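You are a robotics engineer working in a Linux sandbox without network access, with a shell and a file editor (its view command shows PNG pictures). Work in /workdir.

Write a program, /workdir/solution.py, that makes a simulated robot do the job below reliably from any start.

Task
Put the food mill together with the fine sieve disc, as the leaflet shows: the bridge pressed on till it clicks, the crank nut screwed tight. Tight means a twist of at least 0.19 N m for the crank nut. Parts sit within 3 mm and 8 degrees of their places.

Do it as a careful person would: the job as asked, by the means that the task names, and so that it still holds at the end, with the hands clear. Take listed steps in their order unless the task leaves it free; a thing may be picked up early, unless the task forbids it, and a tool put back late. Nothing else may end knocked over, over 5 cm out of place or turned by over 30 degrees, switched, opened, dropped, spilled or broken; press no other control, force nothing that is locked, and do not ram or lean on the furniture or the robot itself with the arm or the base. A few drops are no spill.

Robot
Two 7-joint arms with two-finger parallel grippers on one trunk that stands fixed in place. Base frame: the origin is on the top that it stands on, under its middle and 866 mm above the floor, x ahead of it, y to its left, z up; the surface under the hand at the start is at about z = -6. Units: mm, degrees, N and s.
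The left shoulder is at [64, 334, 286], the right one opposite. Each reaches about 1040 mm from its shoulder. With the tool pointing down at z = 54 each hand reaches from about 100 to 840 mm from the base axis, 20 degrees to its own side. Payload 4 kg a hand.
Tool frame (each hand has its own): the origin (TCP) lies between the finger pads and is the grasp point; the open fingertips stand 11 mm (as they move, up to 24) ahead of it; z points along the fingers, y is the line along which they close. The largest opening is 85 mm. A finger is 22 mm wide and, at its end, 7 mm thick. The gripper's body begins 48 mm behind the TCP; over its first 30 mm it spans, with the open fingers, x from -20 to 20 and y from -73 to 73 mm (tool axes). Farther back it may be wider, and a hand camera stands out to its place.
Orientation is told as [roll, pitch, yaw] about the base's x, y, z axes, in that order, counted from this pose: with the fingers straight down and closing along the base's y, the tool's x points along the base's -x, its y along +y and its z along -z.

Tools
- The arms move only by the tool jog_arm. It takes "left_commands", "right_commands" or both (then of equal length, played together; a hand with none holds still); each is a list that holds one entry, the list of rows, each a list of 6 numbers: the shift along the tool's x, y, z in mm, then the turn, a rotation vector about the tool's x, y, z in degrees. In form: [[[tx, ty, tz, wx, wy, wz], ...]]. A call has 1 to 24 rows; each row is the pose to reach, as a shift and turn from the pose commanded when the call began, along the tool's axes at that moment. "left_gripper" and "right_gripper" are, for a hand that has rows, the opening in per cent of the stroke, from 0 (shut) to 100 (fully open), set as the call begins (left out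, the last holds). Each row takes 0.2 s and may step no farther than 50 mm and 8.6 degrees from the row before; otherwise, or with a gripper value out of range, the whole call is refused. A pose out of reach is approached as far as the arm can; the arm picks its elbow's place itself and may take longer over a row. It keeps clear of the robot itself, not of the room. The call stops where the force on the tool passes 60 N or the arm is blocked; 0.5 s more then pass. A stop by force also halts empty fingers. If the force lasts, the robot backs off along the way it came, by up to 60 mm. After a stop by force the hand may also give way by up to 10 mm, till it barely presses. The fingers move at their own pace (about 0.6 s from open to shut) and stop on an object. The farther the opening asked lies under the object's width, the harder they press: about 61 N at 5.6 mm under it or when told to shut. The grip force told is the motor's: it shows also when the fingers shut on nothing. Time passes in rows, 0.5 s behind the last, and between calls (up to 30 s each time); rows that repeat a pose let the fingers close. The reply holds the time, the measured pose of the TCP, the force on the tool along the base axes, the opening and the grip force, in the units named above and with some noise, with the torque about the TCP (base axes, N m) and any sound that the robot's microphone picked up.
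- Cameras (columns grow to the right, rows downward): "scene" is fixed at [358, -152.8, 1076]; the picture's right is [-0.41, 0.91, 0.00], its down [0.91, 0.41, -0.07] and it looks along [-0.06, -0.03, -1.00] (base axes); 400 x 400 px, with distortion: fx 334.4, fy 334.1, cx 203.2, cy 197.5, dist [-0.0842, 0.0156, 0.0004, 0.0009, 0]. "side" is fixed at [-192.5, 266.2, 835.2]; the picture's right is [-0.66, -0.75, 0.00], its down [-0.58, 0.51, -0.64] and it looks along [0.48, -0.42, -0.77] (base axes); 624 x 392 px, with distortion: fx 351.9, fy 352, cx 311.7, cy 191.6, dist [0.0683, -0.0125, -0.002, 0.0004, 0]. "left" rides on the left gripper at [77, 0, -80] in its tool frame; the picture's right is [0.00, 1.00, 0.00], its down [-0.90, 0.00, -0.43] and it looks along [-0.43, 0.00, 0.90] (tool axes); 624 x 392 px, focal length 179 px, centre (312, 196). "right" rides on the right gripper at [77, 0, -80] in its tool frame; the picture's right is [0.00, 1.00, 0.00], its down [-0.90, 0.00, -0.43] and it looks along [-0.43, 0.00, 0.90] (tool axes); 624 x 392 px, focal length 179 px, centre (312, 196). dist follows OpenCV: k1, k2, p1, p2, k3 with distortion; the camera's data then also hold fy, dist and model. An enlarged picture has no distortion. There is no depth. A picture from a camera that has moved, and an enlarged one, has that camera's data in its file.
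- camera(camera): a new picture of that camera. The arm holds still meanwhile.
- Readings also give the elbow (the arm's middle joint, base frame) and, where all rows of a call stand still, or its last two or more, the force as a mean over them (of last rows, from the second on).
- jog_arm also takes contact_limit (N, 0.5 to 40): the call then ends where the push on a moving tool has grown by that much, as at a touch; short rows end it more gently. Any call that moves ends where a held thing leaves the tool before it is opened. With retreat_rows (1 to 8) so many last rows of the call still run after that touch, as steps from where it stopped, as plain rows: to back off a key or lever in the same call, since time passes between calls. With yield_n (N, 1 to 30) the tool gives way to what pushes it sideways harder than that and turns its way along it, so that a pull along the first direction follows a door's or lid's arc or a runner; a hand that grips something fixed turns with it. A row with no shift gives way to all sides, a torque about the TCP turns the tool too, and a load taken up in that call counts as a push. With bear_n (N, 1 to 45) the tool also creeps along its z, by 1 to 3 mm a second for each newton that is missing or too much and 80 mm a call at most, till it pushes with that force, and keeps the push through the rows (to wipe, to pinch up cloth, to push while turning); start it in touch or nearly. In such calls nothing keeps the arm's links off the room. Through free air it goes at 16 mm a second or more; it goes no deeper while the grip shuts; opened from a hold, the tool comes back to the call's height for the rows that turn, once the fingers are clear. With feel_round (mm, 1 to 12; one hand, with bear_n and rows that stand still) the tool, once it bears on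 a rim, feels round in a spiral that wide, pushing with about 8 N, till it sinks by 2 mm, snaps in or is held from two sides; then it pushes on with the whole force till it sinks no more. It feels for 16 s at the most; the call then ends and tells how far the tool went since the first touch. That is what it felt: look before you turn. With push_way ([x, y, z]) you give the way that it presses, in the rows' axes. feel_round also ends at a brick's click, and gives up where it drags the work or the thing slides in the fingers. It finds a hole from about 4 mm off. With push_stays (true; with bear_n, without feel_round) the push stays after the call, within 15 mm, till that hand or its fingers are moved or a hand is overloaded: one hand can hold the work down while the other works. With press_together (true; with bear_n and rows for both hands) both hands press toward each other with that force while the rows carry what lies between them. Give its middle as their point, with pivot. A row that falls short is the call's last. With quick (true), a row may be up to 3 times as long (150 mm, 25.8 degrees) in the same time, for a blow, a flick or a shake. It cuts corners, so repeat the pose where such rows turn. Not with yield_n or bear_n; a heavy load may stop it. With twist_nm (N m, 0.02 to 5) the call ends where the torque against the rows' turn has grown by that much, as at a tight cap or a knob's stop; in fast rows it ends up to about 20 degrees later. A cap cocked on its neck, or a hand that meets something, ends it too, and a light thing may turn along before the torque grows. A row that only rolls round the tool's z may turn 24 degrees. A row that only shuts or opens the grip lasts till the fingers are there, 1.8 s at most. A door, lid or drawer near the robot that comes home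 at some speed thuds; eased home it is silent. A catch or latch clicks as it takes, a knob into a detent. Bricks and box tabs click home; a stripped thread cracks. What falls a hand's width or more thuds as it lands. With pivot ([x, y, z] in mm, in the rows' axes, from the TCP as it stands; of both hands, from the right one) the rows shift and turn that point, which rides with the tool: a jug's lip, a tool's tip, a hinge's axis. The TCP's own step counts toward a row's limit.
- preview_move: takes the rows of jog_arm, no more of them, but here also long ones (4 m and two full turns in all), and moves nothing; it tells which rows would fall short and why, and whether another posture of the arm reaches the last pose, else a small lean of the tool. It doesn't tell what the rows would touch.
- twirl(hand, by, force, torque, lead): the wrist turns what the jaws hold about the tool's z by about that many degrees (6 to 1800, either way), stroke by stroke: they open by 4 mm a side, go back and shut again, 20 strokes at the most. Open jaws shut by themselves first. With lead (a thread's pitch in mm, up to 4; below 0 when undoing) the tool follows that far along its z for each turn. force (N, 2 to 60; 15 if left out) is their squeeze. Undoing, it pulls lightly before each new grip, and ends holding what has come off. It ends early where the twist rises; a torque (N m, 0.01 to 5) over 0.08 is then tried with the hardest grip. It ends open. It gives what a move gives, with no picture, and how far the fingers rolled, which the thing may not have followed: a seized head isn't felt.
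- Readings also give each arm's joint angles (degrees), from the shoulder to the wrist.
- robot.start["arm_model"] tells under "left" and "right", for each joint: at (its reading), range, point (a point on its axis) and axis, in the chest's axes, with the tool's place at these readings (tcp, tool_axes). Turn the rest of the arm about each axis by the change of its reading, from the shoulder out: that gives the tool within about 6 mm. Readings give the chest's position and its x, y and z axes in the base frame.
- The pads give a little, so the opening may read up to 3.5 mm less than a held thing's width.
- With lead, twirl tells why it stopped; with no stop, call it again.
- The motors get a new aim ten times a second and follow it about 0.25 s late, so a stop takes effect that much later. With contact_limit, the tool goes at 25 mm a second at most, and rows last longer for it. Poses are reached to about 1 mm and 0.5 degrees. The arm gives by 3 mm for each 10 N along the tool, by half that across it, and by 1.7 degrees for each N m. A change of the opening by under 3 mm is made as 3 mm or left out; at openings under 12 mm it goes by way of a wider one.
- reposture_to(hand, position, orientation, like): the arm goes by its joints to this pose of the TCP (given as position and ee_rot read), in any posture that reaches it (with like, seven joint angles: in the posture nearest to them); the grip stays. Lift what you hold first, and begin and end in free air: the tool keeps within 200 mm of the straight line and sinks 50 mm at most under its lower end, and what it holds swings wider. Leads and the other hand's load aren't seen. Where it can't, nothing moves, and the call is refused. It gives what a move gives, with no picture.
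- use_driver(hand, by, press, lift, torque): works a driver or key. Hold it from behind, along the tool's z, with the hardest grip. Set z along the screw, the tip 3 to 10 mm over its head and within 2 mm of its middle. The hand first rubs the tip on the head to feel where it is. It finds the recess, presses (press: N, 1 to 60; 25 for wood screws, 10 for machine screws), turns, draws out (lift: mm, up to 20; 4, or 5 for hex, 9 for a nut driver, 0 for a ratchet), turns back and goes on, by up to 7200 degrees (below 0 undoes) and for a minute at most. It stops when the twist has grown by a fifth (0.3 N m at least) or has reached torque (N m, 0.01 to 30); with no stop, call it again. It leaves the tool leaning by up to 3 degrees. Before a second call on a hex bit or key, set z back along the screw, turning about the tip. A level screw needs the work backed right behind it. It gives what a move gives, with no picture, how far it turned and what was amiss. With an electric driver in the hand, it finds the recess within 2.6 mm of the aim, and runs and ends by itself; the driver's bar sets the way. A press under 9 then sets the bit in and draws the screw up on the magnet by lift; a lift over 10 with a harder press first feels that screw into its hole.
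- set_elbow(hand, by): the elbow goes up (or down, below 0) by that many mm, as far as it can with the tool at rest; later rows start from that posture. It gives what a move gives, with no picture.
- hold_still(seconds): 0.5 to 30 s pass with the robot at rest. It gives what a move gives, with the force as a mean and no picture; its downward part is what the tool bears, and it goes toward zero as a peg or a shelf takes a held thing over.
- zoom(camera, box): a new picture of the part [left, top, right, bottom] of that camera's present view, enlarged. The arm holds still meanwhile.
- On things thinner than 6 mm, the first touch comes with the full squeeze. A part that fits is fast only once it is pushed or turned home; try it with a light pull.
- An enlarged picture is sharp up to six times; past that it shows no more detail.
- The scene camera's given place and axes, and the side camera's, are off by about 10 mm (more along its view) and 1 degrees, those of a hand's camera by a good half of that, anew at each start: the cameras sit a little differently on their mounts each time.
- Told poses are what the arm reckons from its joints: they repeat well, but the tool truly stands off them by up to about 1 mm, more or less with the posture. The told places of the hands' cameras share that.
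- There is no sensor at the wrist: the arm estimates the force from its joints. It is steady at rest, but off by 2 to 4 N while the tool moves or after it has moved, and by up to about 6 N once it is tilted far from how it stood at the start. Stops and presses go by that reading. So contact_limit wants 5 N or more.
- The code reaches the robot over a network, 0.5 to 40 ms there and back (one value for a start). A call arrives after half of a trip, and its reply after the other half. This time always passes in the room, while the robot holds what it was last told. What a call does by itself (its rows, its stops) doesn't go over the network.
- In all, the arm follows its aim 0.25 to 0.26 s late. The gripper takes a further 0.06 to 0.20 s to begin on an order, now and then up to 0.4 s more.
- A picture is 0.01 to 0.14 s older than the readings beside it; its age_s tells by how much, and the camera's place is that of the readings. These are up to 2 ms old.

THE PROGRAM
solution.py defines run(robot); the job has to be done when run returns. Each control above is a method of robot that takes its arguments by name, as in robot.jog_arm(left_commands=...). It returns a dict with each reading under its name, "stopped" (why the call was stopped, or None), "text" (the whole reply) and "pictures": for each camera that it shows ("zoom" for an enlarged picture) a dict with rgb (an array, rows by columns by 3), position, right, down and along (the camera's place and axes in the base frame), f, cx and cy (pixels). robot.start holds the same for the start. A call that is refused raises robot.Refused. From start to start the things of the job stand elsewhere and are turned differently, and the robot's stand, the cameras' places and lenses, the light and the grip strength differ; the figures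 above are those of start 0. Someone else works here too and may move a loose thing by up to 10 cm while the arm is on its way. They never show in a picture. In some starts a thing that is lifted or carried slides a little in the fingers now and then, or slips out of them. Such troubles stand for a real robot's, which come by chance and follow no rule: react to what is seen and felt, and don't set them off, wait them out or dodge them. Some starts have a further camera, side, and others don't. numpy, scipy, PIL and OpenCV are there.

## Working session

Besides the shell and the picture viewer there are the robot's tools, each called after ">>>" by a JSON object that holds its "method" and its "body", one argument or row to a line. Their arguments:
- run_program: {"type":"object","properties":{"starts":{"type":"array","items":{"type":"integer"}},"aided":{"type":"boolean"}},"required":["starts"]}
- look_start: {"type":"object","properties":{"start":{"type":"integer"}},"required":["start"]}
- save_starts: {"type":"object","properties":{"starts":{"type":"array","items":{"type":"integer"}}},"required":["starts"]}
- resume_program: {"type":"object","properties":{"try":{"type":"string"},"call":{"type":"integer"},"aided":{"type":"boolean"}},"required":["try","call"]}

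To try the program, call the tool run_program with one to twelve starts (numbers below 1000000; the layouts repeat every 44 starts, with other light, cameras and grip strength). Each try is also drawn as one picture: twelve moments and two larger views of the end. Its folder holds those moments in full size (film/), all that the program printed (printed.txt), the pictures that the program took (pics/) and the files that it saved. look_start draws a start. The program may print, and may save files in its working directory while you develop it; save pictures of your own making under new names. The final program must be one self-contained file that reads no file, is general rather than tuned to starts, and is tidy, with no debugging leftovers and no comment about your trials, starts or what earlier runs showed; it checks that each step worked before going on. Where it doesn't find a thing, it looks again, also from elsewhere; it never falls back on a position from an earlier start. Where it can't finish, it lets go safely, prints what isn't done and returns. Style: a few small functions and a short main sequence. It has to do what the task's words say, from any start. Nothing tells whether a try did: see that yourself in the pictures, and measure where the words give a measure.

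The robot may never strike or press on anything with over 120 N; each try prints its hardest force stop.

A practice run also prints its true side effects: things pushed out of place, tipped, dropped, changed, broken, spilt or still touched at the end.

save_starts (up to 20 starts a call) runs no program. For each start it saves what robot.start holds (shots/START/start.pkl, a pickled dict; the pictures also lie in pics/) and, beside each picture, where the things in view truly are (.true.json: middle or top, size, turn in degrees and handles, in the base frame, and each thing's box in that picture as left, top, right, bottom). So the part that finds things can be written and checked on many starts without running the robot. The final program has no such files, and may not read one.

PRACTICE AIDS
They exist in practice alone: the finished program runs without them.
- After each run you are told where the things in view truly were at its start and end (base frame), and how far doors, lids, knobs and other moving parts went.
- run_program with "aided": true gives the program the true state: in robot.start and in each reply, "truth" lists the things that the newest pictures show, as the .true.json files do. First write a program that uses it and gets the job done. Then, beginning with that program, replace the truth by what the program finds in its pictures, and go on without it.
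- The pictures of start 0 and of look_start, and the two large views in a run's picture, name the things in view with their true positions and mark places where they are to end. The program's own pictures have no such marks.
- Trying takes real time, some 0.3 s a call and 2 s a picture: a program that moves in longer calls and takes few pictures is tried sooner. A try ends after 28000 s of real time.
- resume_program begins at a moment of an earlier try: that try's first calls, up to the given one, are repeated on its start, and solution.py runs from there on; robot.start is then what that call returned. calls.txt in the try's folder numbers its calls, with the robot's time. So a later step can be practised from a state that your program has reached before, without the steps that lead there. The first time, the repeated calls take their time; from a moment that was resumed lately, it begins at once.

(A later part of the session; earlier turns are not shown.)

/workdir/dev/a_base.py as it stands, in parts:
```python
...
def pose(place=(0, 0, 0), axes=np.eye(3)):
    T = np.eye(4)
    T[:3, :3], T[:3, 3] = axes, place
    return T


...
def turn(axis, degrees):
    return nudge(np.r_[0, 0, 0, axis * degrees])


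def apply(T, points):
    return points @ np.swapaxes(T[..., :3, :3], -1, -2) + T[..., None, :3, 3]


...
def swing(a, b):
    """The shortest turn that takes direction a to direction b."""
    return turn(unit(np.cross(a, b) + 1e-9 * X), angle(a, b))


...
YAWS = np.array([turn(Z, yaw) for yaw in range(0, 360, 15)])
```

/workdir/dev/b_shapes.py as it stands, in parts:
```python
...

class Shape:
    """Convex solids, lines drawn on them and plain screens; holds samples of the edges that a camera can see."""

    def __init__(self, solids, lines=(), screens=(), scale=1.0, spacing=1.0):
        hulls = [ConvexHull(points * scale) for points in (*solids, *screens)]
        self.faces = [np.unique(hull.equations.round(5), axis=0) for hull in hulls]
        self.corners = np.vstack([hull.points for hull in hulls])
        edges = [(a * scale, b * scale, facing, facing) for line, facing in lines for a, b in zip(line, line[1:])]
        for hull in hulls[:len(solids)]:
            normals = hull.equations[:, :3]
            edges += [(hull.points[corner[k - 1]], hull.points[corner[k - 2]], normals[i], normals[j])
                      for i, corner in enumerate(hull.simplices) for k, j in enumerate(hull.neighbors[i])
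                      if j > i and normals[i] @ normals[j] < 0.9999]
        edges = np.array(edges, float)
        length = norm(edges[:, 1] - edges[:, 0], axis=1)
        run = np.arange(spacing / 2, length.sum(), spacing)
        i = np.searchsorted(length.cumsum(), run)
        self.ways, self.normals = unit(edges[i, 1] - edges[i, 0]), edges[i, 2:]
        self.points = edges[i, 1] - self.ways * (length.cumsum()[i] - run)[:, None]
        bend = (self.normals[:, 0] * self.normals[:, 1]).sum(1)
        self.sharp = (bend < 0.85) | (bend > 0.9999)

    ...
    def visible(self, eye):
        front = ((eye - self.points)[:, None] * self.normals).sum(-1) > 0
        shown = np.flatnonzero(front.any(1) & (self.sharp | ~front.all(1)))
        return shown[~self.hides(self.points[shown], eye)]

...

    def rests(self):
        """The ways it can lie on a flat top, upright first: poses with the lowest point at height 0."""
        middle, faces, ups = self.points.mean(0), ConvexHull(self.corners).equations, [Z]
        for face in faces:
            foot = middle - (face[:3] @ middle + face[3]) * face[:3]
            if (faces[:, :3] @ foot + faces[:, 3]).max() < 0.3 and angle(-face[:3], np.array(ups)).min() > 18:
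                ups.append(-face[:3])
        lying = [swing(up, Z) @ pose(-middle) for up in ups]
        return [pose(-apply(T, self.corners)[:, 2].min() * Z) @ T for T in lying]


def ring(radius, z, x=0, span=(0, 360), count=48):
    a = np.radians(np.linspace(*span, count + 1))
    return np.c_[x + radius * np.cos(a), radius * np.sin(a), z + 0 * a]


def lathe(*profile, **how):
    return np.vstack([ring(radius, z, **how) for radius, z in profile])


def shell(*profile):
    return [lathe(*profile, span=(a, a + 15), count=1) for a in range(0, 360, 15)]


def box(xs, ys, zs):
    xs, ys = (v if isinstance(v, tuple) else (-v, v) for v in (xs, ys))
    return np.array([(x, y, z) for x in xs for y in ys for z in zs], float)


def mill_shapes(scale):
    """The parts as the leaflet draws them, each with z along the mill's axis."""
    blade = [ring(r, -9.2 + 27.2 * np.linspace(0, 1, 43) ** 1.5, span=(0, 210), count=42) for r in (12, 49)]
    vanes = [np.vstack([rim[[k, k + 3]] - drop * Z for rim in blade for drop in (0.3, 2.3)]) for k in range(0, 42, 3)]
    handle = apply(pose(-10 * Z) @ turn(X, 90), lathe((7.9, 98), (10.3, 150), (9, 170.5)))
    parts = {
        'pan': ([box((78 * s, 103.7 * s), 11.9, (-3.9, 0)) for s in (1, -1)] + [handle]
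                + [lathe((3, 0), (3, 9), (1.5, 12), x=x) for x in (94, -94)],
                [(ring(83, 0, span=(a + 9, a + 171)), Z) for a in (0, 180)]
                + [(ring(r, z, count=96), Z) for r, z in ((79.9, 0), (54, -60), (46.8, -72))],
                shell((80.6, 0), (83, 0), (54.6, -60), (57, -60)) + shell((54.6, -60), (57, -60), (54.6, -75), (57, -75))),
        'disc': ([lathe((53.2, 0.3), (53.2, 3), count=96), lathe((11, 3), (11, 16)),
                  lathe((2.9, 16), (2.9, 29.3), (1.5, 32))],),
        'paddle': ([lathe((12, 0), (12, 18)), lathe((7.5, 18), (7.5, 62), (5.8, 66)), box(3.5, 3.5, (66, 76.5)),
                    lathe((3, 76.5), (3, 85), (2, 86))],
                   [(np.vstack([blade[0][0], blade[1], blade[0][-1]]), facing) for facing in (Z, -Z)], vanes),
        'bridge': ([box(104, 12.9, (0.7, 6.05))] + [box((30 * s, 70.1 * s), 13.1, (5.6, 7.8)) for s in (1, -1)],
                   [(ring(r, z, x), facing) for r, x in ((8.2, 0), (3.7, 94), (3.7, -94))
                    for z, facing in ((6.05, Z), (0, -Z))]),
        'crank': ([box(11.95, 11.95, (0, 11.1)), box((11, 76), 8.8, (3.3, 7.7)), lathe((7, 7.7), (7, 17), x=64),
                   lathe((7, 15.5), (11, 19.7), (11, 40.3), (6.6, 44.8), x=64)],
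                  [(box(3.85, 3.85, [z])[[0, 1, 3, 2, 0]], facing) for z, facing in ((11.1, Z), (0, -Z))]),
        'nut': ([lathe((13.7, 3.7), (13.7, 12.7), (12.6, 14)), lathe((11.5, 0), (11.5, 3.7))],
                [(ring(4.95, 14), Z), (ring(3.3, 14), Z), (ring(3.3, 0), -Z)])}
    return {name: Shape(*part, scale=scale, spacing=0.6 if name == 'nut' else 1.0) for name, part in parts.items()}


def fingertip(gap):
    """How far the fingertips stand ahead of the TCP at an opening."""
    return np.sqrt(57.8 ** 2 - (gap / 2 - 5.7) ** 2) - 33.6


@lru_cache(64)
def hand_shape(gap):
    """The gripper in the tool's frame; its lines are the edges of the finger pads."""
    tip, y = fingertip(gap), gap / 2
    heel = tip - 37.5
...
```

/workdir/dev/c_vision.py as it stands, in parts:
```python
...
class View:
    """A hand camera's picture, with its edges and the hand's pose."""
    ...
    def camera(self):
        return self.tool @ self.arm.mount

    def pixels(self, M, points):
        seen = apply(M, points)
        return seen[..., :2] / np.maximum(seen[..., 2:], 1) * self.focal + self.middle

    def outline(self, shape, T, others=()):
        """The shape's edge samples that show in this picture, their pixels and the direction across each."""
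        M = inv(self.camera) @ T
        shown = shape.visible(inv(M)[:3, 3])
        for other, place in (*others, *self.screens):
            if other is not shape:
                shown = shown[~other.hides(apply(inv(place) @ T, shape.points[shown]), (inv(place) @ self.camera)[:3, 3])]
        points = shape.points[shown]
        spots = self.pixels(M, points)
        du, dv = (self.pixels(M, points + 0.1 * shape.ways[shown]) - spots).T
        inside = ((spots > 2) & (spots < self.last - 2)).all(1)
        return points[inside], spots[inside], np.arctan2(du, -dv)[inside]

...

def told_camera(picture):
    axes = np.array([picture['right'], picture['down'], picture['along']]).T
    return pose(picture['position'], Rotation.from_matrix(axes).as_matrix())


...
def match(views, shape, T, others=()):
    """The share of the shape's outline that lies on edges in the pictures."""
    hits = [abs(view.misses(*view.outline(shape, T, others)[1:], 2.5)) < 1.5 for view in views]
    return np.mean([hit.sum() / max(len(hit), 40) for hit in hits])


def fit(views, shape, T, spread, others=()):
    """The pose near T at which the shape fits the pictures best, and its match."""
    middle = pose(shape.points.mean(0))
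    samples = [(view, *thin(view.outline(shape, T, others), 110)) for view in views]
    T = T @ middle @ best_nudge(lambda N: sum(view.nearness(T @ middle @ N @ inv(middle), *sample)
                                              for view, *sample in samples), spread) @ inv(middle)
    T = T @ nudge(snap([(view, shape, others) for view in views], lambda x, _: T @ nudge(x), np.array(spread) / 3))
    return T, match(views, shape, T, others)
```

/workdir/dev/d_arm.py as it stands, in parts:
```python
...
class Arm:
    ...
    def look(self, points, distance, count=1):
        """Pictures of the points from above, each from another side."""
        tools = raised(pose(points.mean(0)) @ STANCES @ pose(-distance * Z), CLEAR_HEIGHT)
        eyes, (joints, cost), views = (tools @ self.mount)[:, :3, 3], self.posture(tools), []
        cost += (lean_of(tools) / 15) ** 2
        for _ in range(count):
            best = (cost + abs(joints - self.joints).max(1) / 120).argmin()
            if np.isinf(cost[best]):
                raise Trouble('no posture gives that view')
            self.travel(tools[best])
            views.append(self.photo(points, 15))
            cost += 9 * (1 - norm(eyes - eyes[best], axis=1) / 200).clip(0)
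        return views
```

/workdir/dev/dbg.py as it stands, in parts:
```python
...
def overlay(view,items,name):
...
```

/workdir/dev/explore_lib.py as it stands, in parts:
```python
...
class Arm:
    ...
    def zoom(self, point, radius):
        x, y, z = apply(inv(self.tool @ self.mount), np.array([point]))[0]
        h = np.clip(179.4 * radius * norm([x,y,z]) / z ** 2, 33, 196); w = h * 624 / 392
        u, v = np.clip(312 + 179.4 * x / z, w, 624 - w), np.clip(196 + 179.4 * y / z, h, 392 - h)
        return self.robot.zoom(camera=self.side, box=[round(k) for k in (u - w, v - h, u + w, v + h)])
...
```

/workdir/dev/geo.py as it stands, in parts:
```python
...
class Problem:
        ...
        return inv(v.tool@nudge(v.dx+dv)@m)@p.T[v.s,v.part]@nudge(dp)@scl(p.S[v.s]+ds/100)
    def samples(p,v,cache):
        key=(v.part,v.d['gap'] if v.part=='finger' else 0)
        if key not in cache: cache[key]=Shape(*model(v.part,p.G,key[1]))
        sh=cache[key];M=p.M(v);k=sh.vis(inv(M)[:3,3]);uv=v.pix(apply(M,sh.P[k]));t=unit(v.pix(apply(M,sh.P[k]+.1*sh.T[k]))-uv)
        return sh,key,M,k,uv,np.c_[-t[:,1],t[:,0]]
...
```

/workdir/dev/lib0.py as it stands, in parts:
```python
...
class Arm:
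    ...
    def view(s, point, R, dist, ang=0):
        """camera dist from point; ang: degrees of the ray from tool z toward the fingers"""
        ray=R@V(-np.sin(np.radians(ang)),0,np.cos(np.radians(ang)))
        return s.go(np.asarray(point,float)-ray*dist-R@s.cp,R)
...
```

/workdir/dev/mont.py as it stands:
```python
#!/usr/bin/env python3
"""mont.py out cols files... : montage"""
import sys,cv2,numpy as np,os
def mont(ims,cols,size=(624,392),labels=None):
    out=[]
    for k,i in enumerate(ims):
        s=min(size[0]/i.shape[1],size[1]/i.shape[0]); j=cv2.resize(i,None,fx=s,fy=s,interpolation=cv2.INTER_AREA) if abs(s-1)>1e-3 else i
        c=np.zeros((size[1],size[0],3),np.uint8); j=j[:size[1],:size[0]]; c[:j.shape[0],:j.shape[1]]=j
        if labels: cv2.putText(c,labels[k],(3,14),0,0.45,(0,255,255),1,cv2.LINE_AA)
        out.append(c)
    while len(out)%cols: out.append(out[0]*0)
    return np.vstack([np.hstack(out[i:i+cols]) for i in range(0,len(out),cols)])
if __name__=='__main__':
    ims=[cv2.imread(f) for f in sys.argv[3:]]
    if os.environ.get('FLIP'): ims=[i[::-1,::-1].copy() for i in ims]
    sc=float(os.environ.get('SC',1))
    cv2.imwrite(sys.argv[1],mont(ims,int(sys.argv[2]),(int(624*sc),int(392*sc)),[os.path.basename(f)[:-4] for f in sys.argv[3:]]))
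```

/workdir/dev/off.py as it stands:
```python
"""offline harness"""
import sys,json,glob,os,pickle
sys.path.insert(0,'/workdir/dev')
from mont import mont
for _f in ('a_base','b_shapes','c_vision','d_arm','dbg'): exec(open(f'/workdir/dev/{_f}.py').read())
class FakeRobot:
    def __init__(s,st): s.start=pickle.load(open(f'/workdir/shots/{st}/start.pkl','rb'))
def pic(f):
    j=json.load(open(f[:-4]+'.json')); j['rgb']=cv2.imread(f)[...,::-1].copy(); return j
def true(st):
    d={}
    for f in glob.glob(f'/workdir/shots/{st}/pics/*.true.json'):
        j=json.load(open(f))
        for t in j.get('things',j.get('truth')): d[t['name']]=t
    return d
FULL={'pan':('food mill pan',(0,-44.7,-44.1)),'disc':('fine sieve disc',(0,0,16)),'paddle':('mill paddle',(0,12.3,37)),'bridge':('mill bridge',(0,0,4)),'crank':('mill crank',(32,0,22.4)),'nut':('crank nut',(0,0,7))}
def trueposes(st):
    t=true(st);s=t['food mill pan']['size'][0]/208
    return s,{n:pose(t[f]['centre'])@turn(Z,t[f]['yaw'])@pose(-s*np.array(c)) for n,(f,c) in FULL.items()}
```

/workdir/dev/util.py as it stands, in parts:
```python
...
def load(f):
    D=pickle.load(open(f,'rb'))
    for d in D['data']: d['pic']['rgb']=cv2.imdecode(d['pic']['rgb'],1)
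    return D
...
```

View /workdir/tmp/m.png

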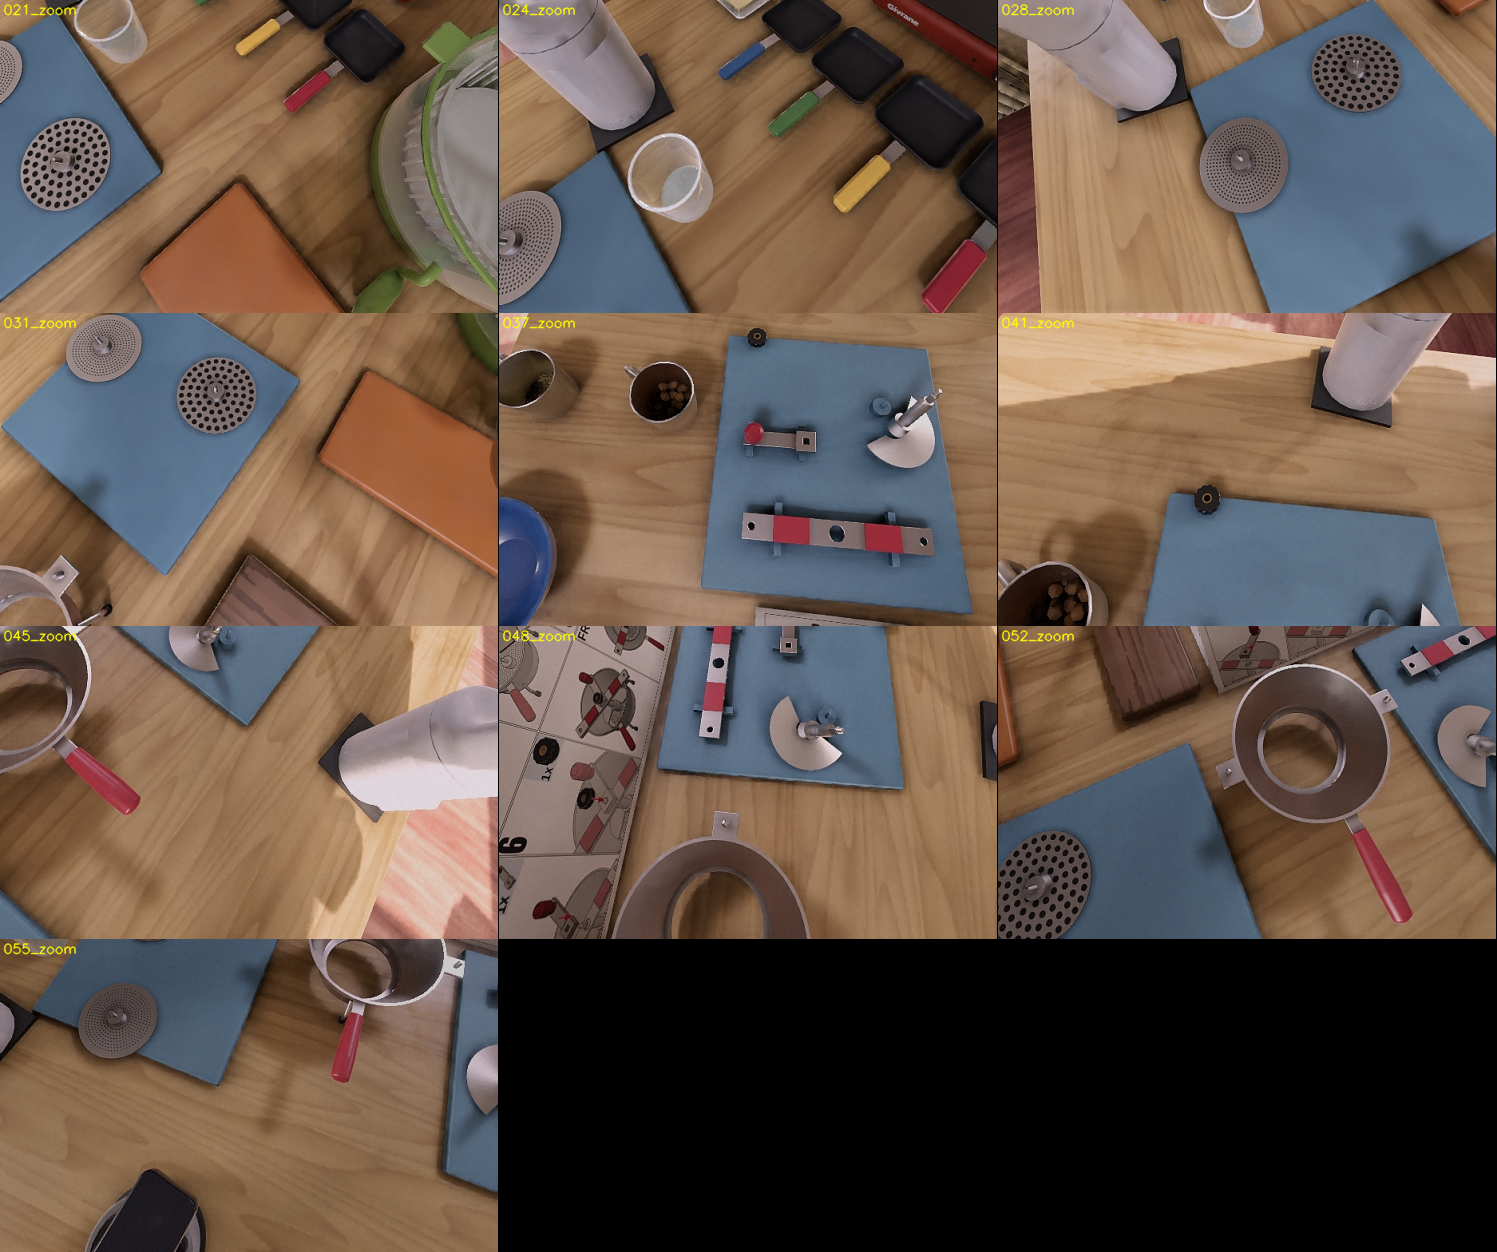

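```bash
cd /workdir && python3 - <<'E'
s=open('/workdir/dev/b_shapes.py').read()
a=s.index("    def rests(self):");b=s.index("def ring(")
s=s[:a]+'''    def rests(self, ups):
        """Its poses with each of these directions upward, the middle over the origin and the lowest point at height 0."""
        lying = [swing(up, Z) @ pose(-self.middle) for up in ups]
        return [pose(-apply(T, self.corners)[:, 2].min() * Z) @ T for T in lying]


'''+s[b:]
s=s.replace("        bend = (self.normals","        self.middle = (self.corners.min(0) + self.corners.max(0)) / 2\n        self.radius = norm(self.corners - self.middle, axis=1).max()\n        bend = (self.normals")
open('/workdir/dev/b_shapes.py','w').write(s)
s=open('/workdir/dev/c_vision.py').read()
s=s.replace('''    def outline(self, shape''','''    def ground(self, u, v, height):
        """The point at that height which a pixel shows."""
        ray = self.camera[:3, :3] @ np.r_[(u, v) - self.middle, self.focal]
        return self.camera[:3, 3] + ray * (height - self.camera[2, 3]) / ray[2]

    def outline(self, shape''')
s=s.replace("middle = pose(shape.points.mean(0))","middle = pose(shape.middle)")
s+='''

def scan(view, shape, rests, bonus, cell=64):
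    """Slides the shape, lying each way, over the picture; gives poses and their scores, the best first."""
    step = 2 if shape.radius < 25 else 4
    near = 1 / (1 + (view.apart[:, ::step, ::step].astype(np.float32) / (1 + shape.radius / 20)) ** 2)
    near = np.pad(near - [cv2.blur(layer, (15, 15)) for layer in near], [[0], [cell], [cell]])
    windows, found = sliding_window_view(near, (cell // step,) * 2, axis=(1, 2)), []
    bonus = np.pad(bonus, (0, cell))
    for rest in rests:
        shown = shape.visible(inv(rest)[:3] @ (0, 0, 400, 1))
        shown, height = shown[::len(shown) // 60], (rest[:3] @ (*shape.middle, 1))[2] + 5
        for u, v in product(range(0, view.last[0], cell), range(0, view.last[1] - 8, cell)):
            spot = view.ground(u + cell / 2, v + cell / 2, height)
            poses = pose((*spot[:2], 5)) @ YAWS @ rest
            spots, ahead = (view.pixels(inv(view.camera) @ poses, (shape.points + k * shape.ways)[shown]) for k in (0, 0.1))
            du, dv = np.moveaxis(ahead - spots, -1, 0)
            columns, rows = np.moveaxis(np.round((spots - cell / 2) / step + cell).astype(int), -1, 0)
            score = windows[np.round(np.arctan2(du, -dv) * 8 / np.pi).astype(int) % 8, rows.clip(0, windows.shape[1] - 1),
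                            columns.clip(0, windows.shape[2] - 1)].mean(1) + bonus[v:v + cell:step, u:u + cell:step]
            yaw, row, column = np.unravel_index(score.argmax(), score.shape)
            found.append((score.max(), pose(view.ground(u + step * column, v + step * row, height) - spot) @ poses[yaw]))
    return sorted(found, key=lambda item: -item[0])
'''
open('/workdir/dev/c_vision.py','w').write(s)
s=open('/workdir/dev/d_arm.py').read()
s=s.replace("abs(joints - self.joints).max(1) / 120","abs(joints - self.joints)[:, 6] / 150")
open('/workdir/dev/d_arm.py','w').write(s)
E
cat > tmp/o6.py <<'E'
exec(open('/workdir/dev/off.py').read())
def ups(most,round_): return [(turn(Z,way)@turn(Y,tilt))[:3,2] for tilt in np.arange(0,most+1,22.5) for way in np.linspace(0,360,1 if round_ else max(1,int(16*np.sin(np.radians(tilt)))),endpoint=False)]
U={'pan':ups(0,1),'disc':ups(23,1),'paddle':ups(45,0),'bridge':ups(0,1),'crank':ups(0,1),'nut':ups(180,1)}
def darkness(view):
    g=np.log(view.rgb.max(2).astype(np.float32)+15)
    return (cv2.GaussianBlur(g,(0,0),20)-cv2.GaussianBlur(g,(0,0),6))
for d in sys.argv[1:]:
    st=int(d.split('start')[1]);s,P=trueposes(st%44);S=mill_shapes(s);rb=FakeRobot(st);M=pickle.load(open(d+'/mounts.pkl','rb'))
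    arms={k:Arm(rb,k) for k in M}
    for k in M: arms[k].mount=M[k]
    V=[View(arms['left' if i<4 else 'right'],pic(f)) for i,f in enumerate(sorted(glob.glob(d+'/pics/*zoom.png'))[6:16])]
    t=true(st)
    for n in S:
        t0=time.time();out=[]
        for v in V:
            f=scan(v,S[n],S[n].rests(U[n]),darkness(v)*(0.7 if n=='nut' else 0))
            sc,T=f[0];T,m=fit([v],S[n],T,[8,8,12,10,10,10])
            e=norm(apply(T,S[n].middle[None])[0,:2]-t[FULL[n][0]]['centre'][:2])
            out.append('%s%.2f/%.2f'%('*' if e<25 else ' ',sc,m))
        print(st,n[:3],*out,'%.0fs'%(time.time()-t0))
E
python3 tmp/o6.py runs/021_start0 runs/021_start35
```

```text
0 pan  0.16/0.29  0.17/0.15  0.15/0.18  0.13/0.18  0.14/0.15  0.14/0.10  0.15/0.09  0.18/0.77  0.32/0.72 *0.21/0.83 4s
0 dis  0.37/0.92  0.28/0.34  0.37/0.87  0.42/0.89  0.33/0.38  0.23/0.28  0.29/0.59  0.41/0.49  0.43/0.61 *0.45/0.95 2s
0 pad  0.28/0.22  0.32/0.16  0.31/0.22  0.27/0.15 *0.42/0.75  0.28/0.11  0.32/0.18 *0.40/0.83  0.33/0.42  0.29/0.40 7s
0 bri  0.21/0.34  0.23/0.20  0.19/0.41  0.20/0.62 *0.33/0.99  0.18/0.52  0.15/0.08 *0.26/0.99 *0.22/0.95  0.18/0.29 2s
0 cra  0.28/0.52  0.26/0.32  0.25/0.27  0.26/0.57 *0.37/0.82  0.26/0.34  0.23/0.24  0.32/0.44  0.27/0.41  0.26/0.51 2s
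0 nut  0.62/0.72  0.69/0.13  0.68/0.32  0.54/0.73 *1.05/0.95 *0.90/0.82  0.67/0.16  0.95/0.50  0.63/0.49  0.62/0.34 6s
35 pan  0.18/0.21  0.16/0.20  0.15/0.14  0.14/0.25  0.15/0.20  0.14/0.17  0.13/0.10  0.29/0.90  0.33/0.75  0.33/0.70 3s
35 dis  0.37/0.92  0.35/0.43 *0.33/0.92  0.41/0.89  0.35/0.39  0.25/0.38  0.29/0.49  0.42/0.53  0.43/0.62  0.38/0.60 2s
35 pad  0.29/0.29  0.28/0.19  0.32/0.20  0.33/0.52 *0.52/0.79  0.31/0.19 *0.49/0.80 *0.52/0.79  0.32/0.17  0.33/0.28 6s
35 bri  0.18/0.30  0.19/0.19  0.21/0.22  0.17/0.55 *0.26/0.99  0.18/0.25  0.20/0.14  0.26/0.46  0.19/0.37  0.20/0.31 2s
35 cra  0.28/0.53  0.26/0.41  0.27/0.33  0.25/0.20 *0.33/0.86  0.26/0.38 *0.35/0.88 *0.36/0.79  0.30/0.53  0.29/0.34 2s
35 nut  0.64/0.22  0.66/0.29  0.72/0.31  0.60/0.67  0.93/0.37 *0.74/0.50  0.75/0.24  0.59/0.55  0.91/0.40  0.62/0.53 6s
```

```bash
cd /workdir && python3 - <<'E'
s=open('/workdir/dev/c_vision.py').read()
a=s.index("def scan(")
s=s[:a]+'''def scan(view, shape, rests, floor, cell=64):
    """Slides the shape, lying each way, over the picture; gives the best pose in each cell, the likeliest first."""
    step = 2 if shape.radius < 25 else 4
    near = 1 / (1 + (view.apart[:, ::step, ::step].astype(np.float32) / (1 + shape.radius / 20)) ** 2)
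    layers = [layer - 0.7 * cv2.blur(layer, (15, 15)) for layer in near] + [shape.tint(view.rgb)[::step, ::step]]
    windows, found = sliding_window_view(np.pad(layers, [[0], [cell], [cell]]), (cell // step,) * 2, axis=(1, 2)), []
    for rest in rests:
        shown = shape.visible(inv(rest)[:3] @ (0, 0, 400, 1))
        shown, height = shown[::len(shown) // 60], floor + rest[2] @ (*shape.middle, 1)
        points, ways = np.r_[shape.points[shown], shape.marks], np.r_[shape.ways[shown], shape.marks]
        for u, v in product(range(0, view.last[0], cell), range(0, view.last[1] - 8, cell)):
            spot = view.ground(u + cell / 2, v + cell / 2, height)
            poses = pose((*spot[:2], floor)) @ YAWS @ rest
            spots, ahead = (view.pixels(inv(view.camera) @ poses, points + k * ways) for k in (0, 0.1))
            du, dv = np.moveaxis(ahead - spots, -1, 0)
            layer = np.round(np.arctan2(du, -dv) * 8 / np.pi).astype(int) % 8
            layer[:, len(shown):] = 8
            corner = np.round((spots - cell / 2) / step + cell).astype(int).clip(0, np.array(windows.shape[2:0:-1]) - 1)
            score = windows[layer, corner[..., 1], corner[..., 0]].mean(1)
            yaw, row, column = np.unravel_index(score.argmax(), score.shape)
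            found.append((score.max(), pose(view.ground(u + step * column, v + step * row, height) - spot) @ poses[yaw]))
    return [T for _, T in sorted(found, key=lambda item: -item[0])]
'''
s=s.replace('''def told_camera(''','''    def sample(self, image, points):
        u, v = np.moveaxis(self.pixels(inv(self.camera), points).round().clip(0, self.last).astype(int), -1, 0)
        return image[v, u]


def told_camera(''').replace("np.inf)\n\n\n    def sample","np.inf)\n\n    def sample")
s=s.replace('''    return np.mean([hit.sum() / max(len(hit), 40) for hit in hits])
''','''    return np.mean([hit.sum() / max(len(hit), 40) for hit in hits])


def coloured(views, shape, T):
    """Whether one of the pictures shows the shape's colour where it belongs."""
    return not len(shape.marks) or any(view.sample(shape.tint(view.rgb), apply(T, shape.marks)).mean() > 0.5 for view in views)


def count_holes(view, T, radius):
    """The number of dark dots on a disc, away from its hub."""
    x, y = np.mgrid[-1:1:256j, -1:1:256j]
    grey = view.sample(view.rgb.mean(2), apply(T, radius * np.dstack([x, y, 0 * x]) + 3 * Z))
    dark = cv2.GaussianBlur(grey, (0, 0), 1.2) < 0.85 * cv2.GaussianBlur(grey, (0, 0), 10)
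    areas = cv2.connectedComponentsWithStats(np.uint8(dark & (abs(np.hypot(x, y) - 0.6) < 0.32)))[2][1:, -1]
    return (areas > 5).sum()
''')
open('/workdir/dev/c_vision.py','w').write(s)

s=open('/workdir/dev/b_shapes.py').read()
s=s.replace('''class Shape:''','''def red(rgb):
    r, g, b = np.moveaxis(rgb.astype(np.float32), -1, 0)
    return np.clip(4 * (r - 2 * g + np.minimum(b, g)) / (r + 15) - 1, 0, 1)


def black(rgb):
    light = rgb.max(2).astype(np.float32)
    return np.clip(2.2 - 4 * light / np.median(light), 0, 1)


class Shape:''')
s=s.replace("screens=(), scale=1.0, spacing=1.0):","screens=(), tint=red, marks=(), scale=1.0, spacing=1.0):\n        self.tint, self.marks = tint, scale * np.reshape(marks, (-1, 3))")
a=s.index("    parts = {");b=s.index("def fingertip")
s=s[:a]+'''    parts = {
        'pan': dict(
            solids=[box((78 * s, 103.7 * s), 11.9, (-3.9, 0)) for s in (1, -1)] + [handle]
            + [lathe((3, 0), (3, 9), (1.5, 12), x=x) for x in (94, -94)],
            lines=[(ring(83, 0, span=(a + 9, a + 171)), Z) for a in (0, 180)]
            + [(ring(r, z, count=96), Z) for r, z in ((79.9, 0), (54, -60), (46.8, -72))],
            screens=shell((80.6, 0), (83, 0), (54.6, -60), (57, -60)) + shell((54.6, -60), (57, -60), (54.6, -75), (57, -75)),
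            marks=box(3, tuple(range(-160, -105, 10)), [-10])),
        'disc': dict(
            solids=[lathe((53.2, 0.3), (53.2, 3), count=96), lathe((11, 3), (11, 16)), lathe((2.9, 16), (2.9, 29.3), (1.5, 32))]),
        'paddle': dict(
            solids=[lathe((12, 0), (12, 18)), lathe((7.5, 18), (7.5, 62), (5.8, 66)), box(3.5, 3.5, (66, 76.5)),
                    lathe((3, 76.5), (3, 85), (2, 86))],
            lines=[(np.vstack([blade[0][0], blade[1], blade[0][-1]]), facing) for facing in (Z, -Z)], screens=vanes),
        'bridge': dict(
            solids=[box(104, 12.9, (0.7, 6.05))] + [box((30 * s, 70.1 * s), 13.1, (5.6, 7.8)) for s in (1, -1)],
            lines=[(ring(r, z, x), facing) for r, x in ((8.2, 0), (3.7, 94), (3.7, -94)) for z, facing in ((6.05, Z), (0, -Z))],
            marks=box((-62, -50, -38, 38, 50, 62), 7, [7.8])),
        'crank': dict(
            solids=[box(11.95, 11.95, (0, 11.1)), box((11, 76), 8.8, (3.3, 7.7)), lathe((7, 7.7), (7, 17), x=64),
                    lathe((7, 15.5), (11, 19.7), (11, 40.3), (6.6, 44.8), x=64)],
            lines=[(box(3.85, 3.85, [z])[[0, 1, 3, 2, 0]], facing) for z, facing in ((11.1, Z), (0, -Z))],
            marks=ring(6, 31, x=64, count=12)),
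        'nut': dict(
            solids=[lathe((13.7, 3.7), (13.7, 12.7), (12.6, 14)), lathe((11.5, 0), (11.5, 3.7))],
            lines=[(ring(4.95, 14), Z), (ring(3.3, 14), Z), (ring(3.3, 0), -Z)],
            tint=black, marks=ring(9, 8, count=24), spacing=0.6)}
    return {name: Shape(**part, scale=scale) for name, part in parts.items()}


'''+s[b:]
open('/workdir/dev/b_shapes.py','w').write(s)
s=open('/workdir/tmp/o6.py').read()
a=s.index("            f=scan");b=s.index("        print(st,n[:3]")
s=s[:a]+'''            f=scan(v,S[n],S[n].rests(U[n]),25 if n=='pan' else 5)
            r=[fit([v],S[n],T,[8,8,15,12,12,10] if n!='pan' else [8,8,20,.1,.1,10]) for T in f[:4]]
            r=[(m*coloured([v],S[n],T),-i,T) for i,(T,m) in enumerate(r)];m,i,T=max(r,key=lambda x:(round(x[0],1),x[1]))
            e=norm(apply(T,S[n].middle[None])[0,:2]-t[FULL[n][0]]['centre'][:2])
            out.append('%s%d/%.2f'%('*' if e<25 else ' ',-i,m)+('(%d)'%count_holes(v,T,53*s) if n=='disc' and m>.7 else ''))
'''+s[b:]
open('/workdir/tmp/o6.py','w').write(s)
E
python3 tmp/o6.py runs/021_start0 runs/021_start35
```

```text
0 pan  0/0.22  3/0.29  0/0.00  0/0.00  2/0.07  1/0.13 *0/0.88  0/0.15 *0/0.92 *0/0.82 11s
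0 dis  0/0.92(73)  1/0.40 *0/0.92(367)  0/0.89(73)  0/0.48  3/0.39  1/0.62  1/0.56  3/0.84(12) *0/0.95(359) 6s
0 pad  0/0.49  2/0.57  0/0.71  0/0.66 *0/0.75  2/0.28 *0/0.67 *0/0.82  2/0.47  0/0.56 11s
0 bri  0/0.00  0/0.53  0/0.00  0/0.00 *0/0.99  0/0.00  0/0.00 *0/0.99 *1/0.95  0/0.00 6s
0 cra  0/0.44  2/0.49  0/0.00  0/0.00 *0/0.82  0/0.00  0/0.36  3/0.27  1/0.51  2/0.52 6s
0 nut  2/0.76  0/0.86  2/0.72  1/0.72 *0/0.88 *1/0.89  0/0.78  0/0.65  1/0.69  2/0.78 13s
35 pan  1/0.28  0/0.00  0/0.00  0/0.00  0/0.00  0/0.00  1/0.09 *0/0.94 *0/0.00 *0/0.88 11s
35 dis  0/0.92(73) *0/0.92(259) *0/0.92(320)  0/0.89(73)  0/0.42  0/0.51  1/0.56  1/0.66  0/0.66 *3/0.91(279) 6s
35 pad  0/0.56  1/0.60  0/0.62  0/0.52 *0/0.80  2/0.37 *0/0.80 *0/0.79  0/0.36  2/0.42 12s
35 bri  0/0.00  0/0.00  0/0.00  0/0.00 *0/0.99  0/0.00  0/0.00 *0/0.98  0/0.00 *1/0.93 6s
35 cra  0/0.41  0/0.00  0/0.00  0/0.00  3/0.45  0/0.00  2/0.46  2/0.46  1/0.20  0/0.45 6s
35 nut  1/0.77  1/0.78  0/0.56  0/0.75  0/0.38  0/0.61  0/0.75  2/0.55  0/0.71  1/0.90 13s
```

```bash
cd /workdir && cat > tmp/o7.py <<'E'
exec(open('/workdir/tmp/o6.py').read().split("for d in sys")[0])
ims=[];lab=[]
for d in sys.argv[1:]:
    st=int(d.split('start')[1]);s,P=trueposes(st%44);S=mill_shapes(s);rb=FakeRobot(st);M=pickle.load(open(d+'/mounts.pkl','rb'))
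    arms={k:Arm(rb,k) for k in M}
    for k in M: arms[k].mount=M[k]
    V=[View(arms['left' if i<4 else 'right'],pic(f)) for i,f in enumerate(sorted(glob.glob(d+'/pics/*zoom.png'))[6:16])]
    t=true(st);n='nut'
    for v in V:
        for T in scan(v,S[n],S[n].rests(U[n]),5)[:4]:
            T,m=fit([v],S[n],T,[8,8,15,12,12,10]);im=np.pad(overlay(v,[(S[n],T,())],None)[::-1,::-1],((60,60),(60,60),(0,0)))
            u,w=np.int32(v.pixels(inv(v.camera)@T,S[n].middle[None])[0].clip(0,v.last))+60
            e=norm(apply(T,S[n].middle[None])[0,:2]-t[FULL[n][0]]['centre'][:2])
            ims.append(cv2.resize(im[w-30:w+30,u-30:u+30],None,fx=3,fy=3));lab.append('%s%.2f %d'%('*'*(e<25),m,coloured([v],S[n],T)))
cv2.imwrite('tmp/m.png',mont(ims,8,(180,180),lab))
E
sed -i "s/'\*'\*(e<25)/'*'*int(e<25)/" tmp/o7.py; python3 tmp/o7.py runs/021_start35
```

```text
(no output)
```

View /workdir/tmp/m.png

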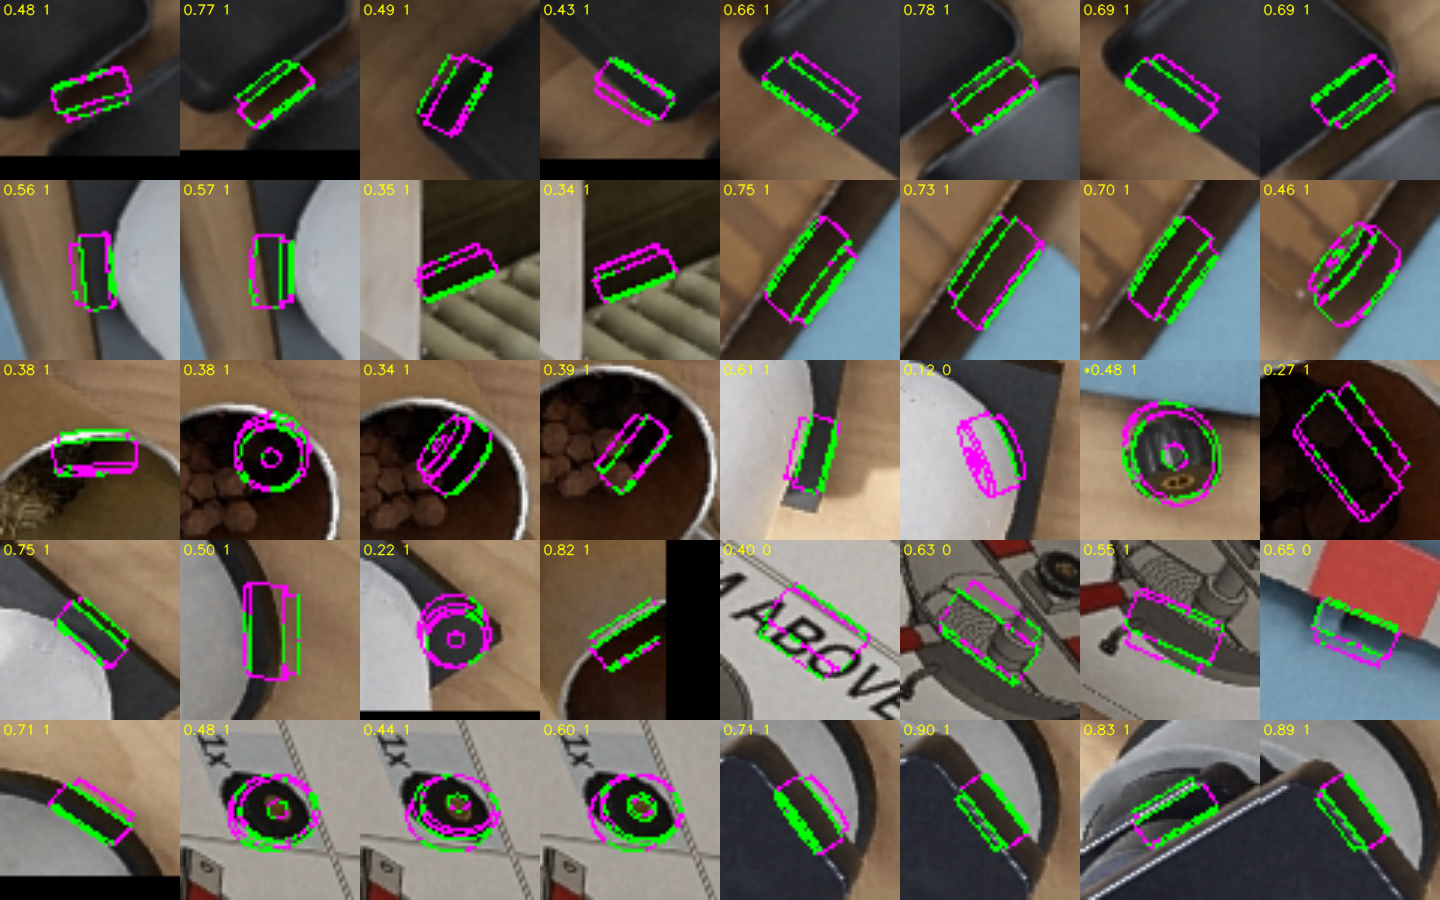

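```bash
cd /workdir && cat > tmp/o8.py <<'E'
exec(open('/workdir/tmp/o6.py').read().split("for d in sys")[0])
def blackness(view, places):
    light = np.log(cv2.GaussianBlur(view.rgb.max(2), (0, 0), 1) + 15.0)
    inner, outer = (view.sample(light, places[..., None, :] + ring(r, 0, count=20)[1:]) for r in (7, 21))
    return np.percentile(outer, [5, 20], axis=-1).mean(0) - np.percentile(inner, 60, axis=-1)
def spots(v,g):
    b=blackness(v,g);pk=(b==cv2.dilate(b,np.ones((15,15))))&(b>0.2)
    o=np.argsort(-b[pk]);return g[pk][o],b[pk][o]
for d in sys.argv[1:]:
    st=int(d.split('start')[1]);rb=FakeRobot(st);M=pickle.load(open(d+'/mounts.pkl','rb'))
    arms={k:Arm(rb,k) for k in M}
    for k in M: arms[k].mount=M[k]
    V=[View(arms['left' if i<4 else 'right'],pic(f)) for i,f in enumerate(sorted(glob.glob(d+'/pics/*zoom.png'))[6:16])]
    c=np.array(true(st)['crank nut']['centre'])
    for v in V:
        g=v.ground(312,196,10)+np.dstack([*np.mgrid[-300:300:2.5,-300:300:2.5],np.zeros((240,240))])
        p,b=spots(v,g);print(st,*['%s%.2f'%('*' if norm((q-c)[:2])<20 else ' ',k) for q,k in zip(p[:6],b)])
for st in range(44):
    rb=FakeRobot(st);c=np.array(true(st)['crank nut']['centre'])
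    v=View(Arm(rb,'right'),rb.start['pictures']['right'])
    g=np.dstack([*np.mgrid[0:520:2.5,-600:100:2.5],np.full((208,280),10)])
    p,b=spots(v,g);u=v.pixels(inv(v.camera),c[None])[0];print(st,np.int32(u),*['%s%.2f'%('*' if norm((q-c)[:2])<30 else ' ',k) for q,k in zip(p[:6],b)])
E
python3 tmp/o8.py runs/021_start0 runs/021_start35
```

```text
0
0  0.45  0.25  0.24  0.23  0.21
0  0.69  0.35  0.26
0
0  0.91 *0.89  0.39  0.34  0.31  0.26
0 *0.86  0.49  0.35  0.22
0  0.48  0.37  0.32  0.30
0  1.42  1.38  1.26  0.58  0.39  0.35
0  0.42  0.36  0.31  0.28  0.28  0.23
0  0.22  0.22
35  0.25  0.21
35  0.43  0.32  0.26  0.21
35  0.52  0.26
35  0.33  0.21
35  0.80 *0.59  0.44  0.27  0.21  0.21
35 *0.76  0.52  0.30  0.22  0.21
35  0.58 *0.57  0.40  0.34  0.26  0.26
35  0.64  0.29
35  1.22  1.20  0.74  0.71  0.32  0.27
35  0.38  0.31  0.27
0 [285  64] *0.63  0.40  0.33  0.33  0.31  0.30
1 [317  -7]  0.76  0.43  0.32  0.30  0.23
2 [292  25] *0.69  0.35  0.34  0.33  0.29  0.28
3 [306  56] *0.63  0.30  0.25  0.21
4 [230 -27]  0.35  0.30  0.26  0.24  0.24  0.23
5 [347 -68]  0.51  0.38  0.25  0.23  0.21
6 [410  20] *0.73  0.40  0.27  0.26  0.25  0.24
7 [347   9]  0.46  0.40  0.34 *0.31  0.28  0.24
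8 [289  94] *0.57  0.57  0.48  0.34
9 [298 -70]  0.41  0.30  0.27  0.22  0.21
10 [311 -25]  0.79  0.35  0.27  0.21
11 [360  11]  0.85  0.31 *0.25  0.24  0.21
12 [261 -10]  0.60  0.48 *0.28  0.25  0.22
13 [303  90] *0.63  0.38  0.36  0.32  0.29  0.23
14 [281  58] *0.76  0.62  0.39  0.37  0.26  0.20
15 [316  73]  0.80 *0.58  0.52  0.44  0.36  0.28
16 [361 -72]  0.29  0.28  0.24  0.22  0.21  0.21
17 [303  85] *0.72  0.40  0.34  0.31  0.30  0.27
18 [375 -95]  0.25
19 [359  39] *0.89  0.86  0.58  0.43  0.27  0.25
20 [404  14] *0.76  0.61  0.37  0.22  0.21
21 [347 -65]  0.93  0.58  0.46  0.25  0.25
22 [363  35] *0.78  0.37  0.29  0.28  0.25  0.25
23 [303  72]  0.79 *0.51  0.50  0.34  0.33  0.28
24 [313  57]  0.94 *0.53  0.41  0.33  0.26  0.23
25 [ 446 -162]  0.28  0.20
26 [273   4]  0.61  0.52  0.51  0.35  0.29  0.29
27 [324  42] *0.61  0.31  0.25
28 [249  -8]  0.59  0.42  0.30  0.27  0.26  0.24
29 [370  19] *0.65  0.34  0.33  0.23  0.23  0.22
30 [338  57]  0.84 *0.55  0.44  0.43  0.41  0.28
31 [335 -26]  0.69  0.31  0.21  0.20  0.20
32 [304 -25]  0.52  0.41  0.27  0.26  0.23
33 [325 -80]  0.52  0.49  0.30  0.27  0.26
34 [304  18]  0.44  0.38 *0.38  0.33  0.29
35 [385   0]  0.35 *0.31  0.22
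36 [244 105]  0.37 *0.37  0.31
37 [302  -9]  0.84  0.21
38 [253   7]  0.49  0.45  0.38  0.37  0.36 *0.32
39 [312 -46]  0.76  0.60  0.41  0.29  0.26  0.22
40 [276  38] *0.84  0.47  0.28
41 [281  27] *0.85  0.43  0.42  0.30  0.27  0.27
42 [351  81] *0.73  0.43  0.43  0.34  0.32  0.30
43 [314  -9]  0.48  0.34  0.26
```

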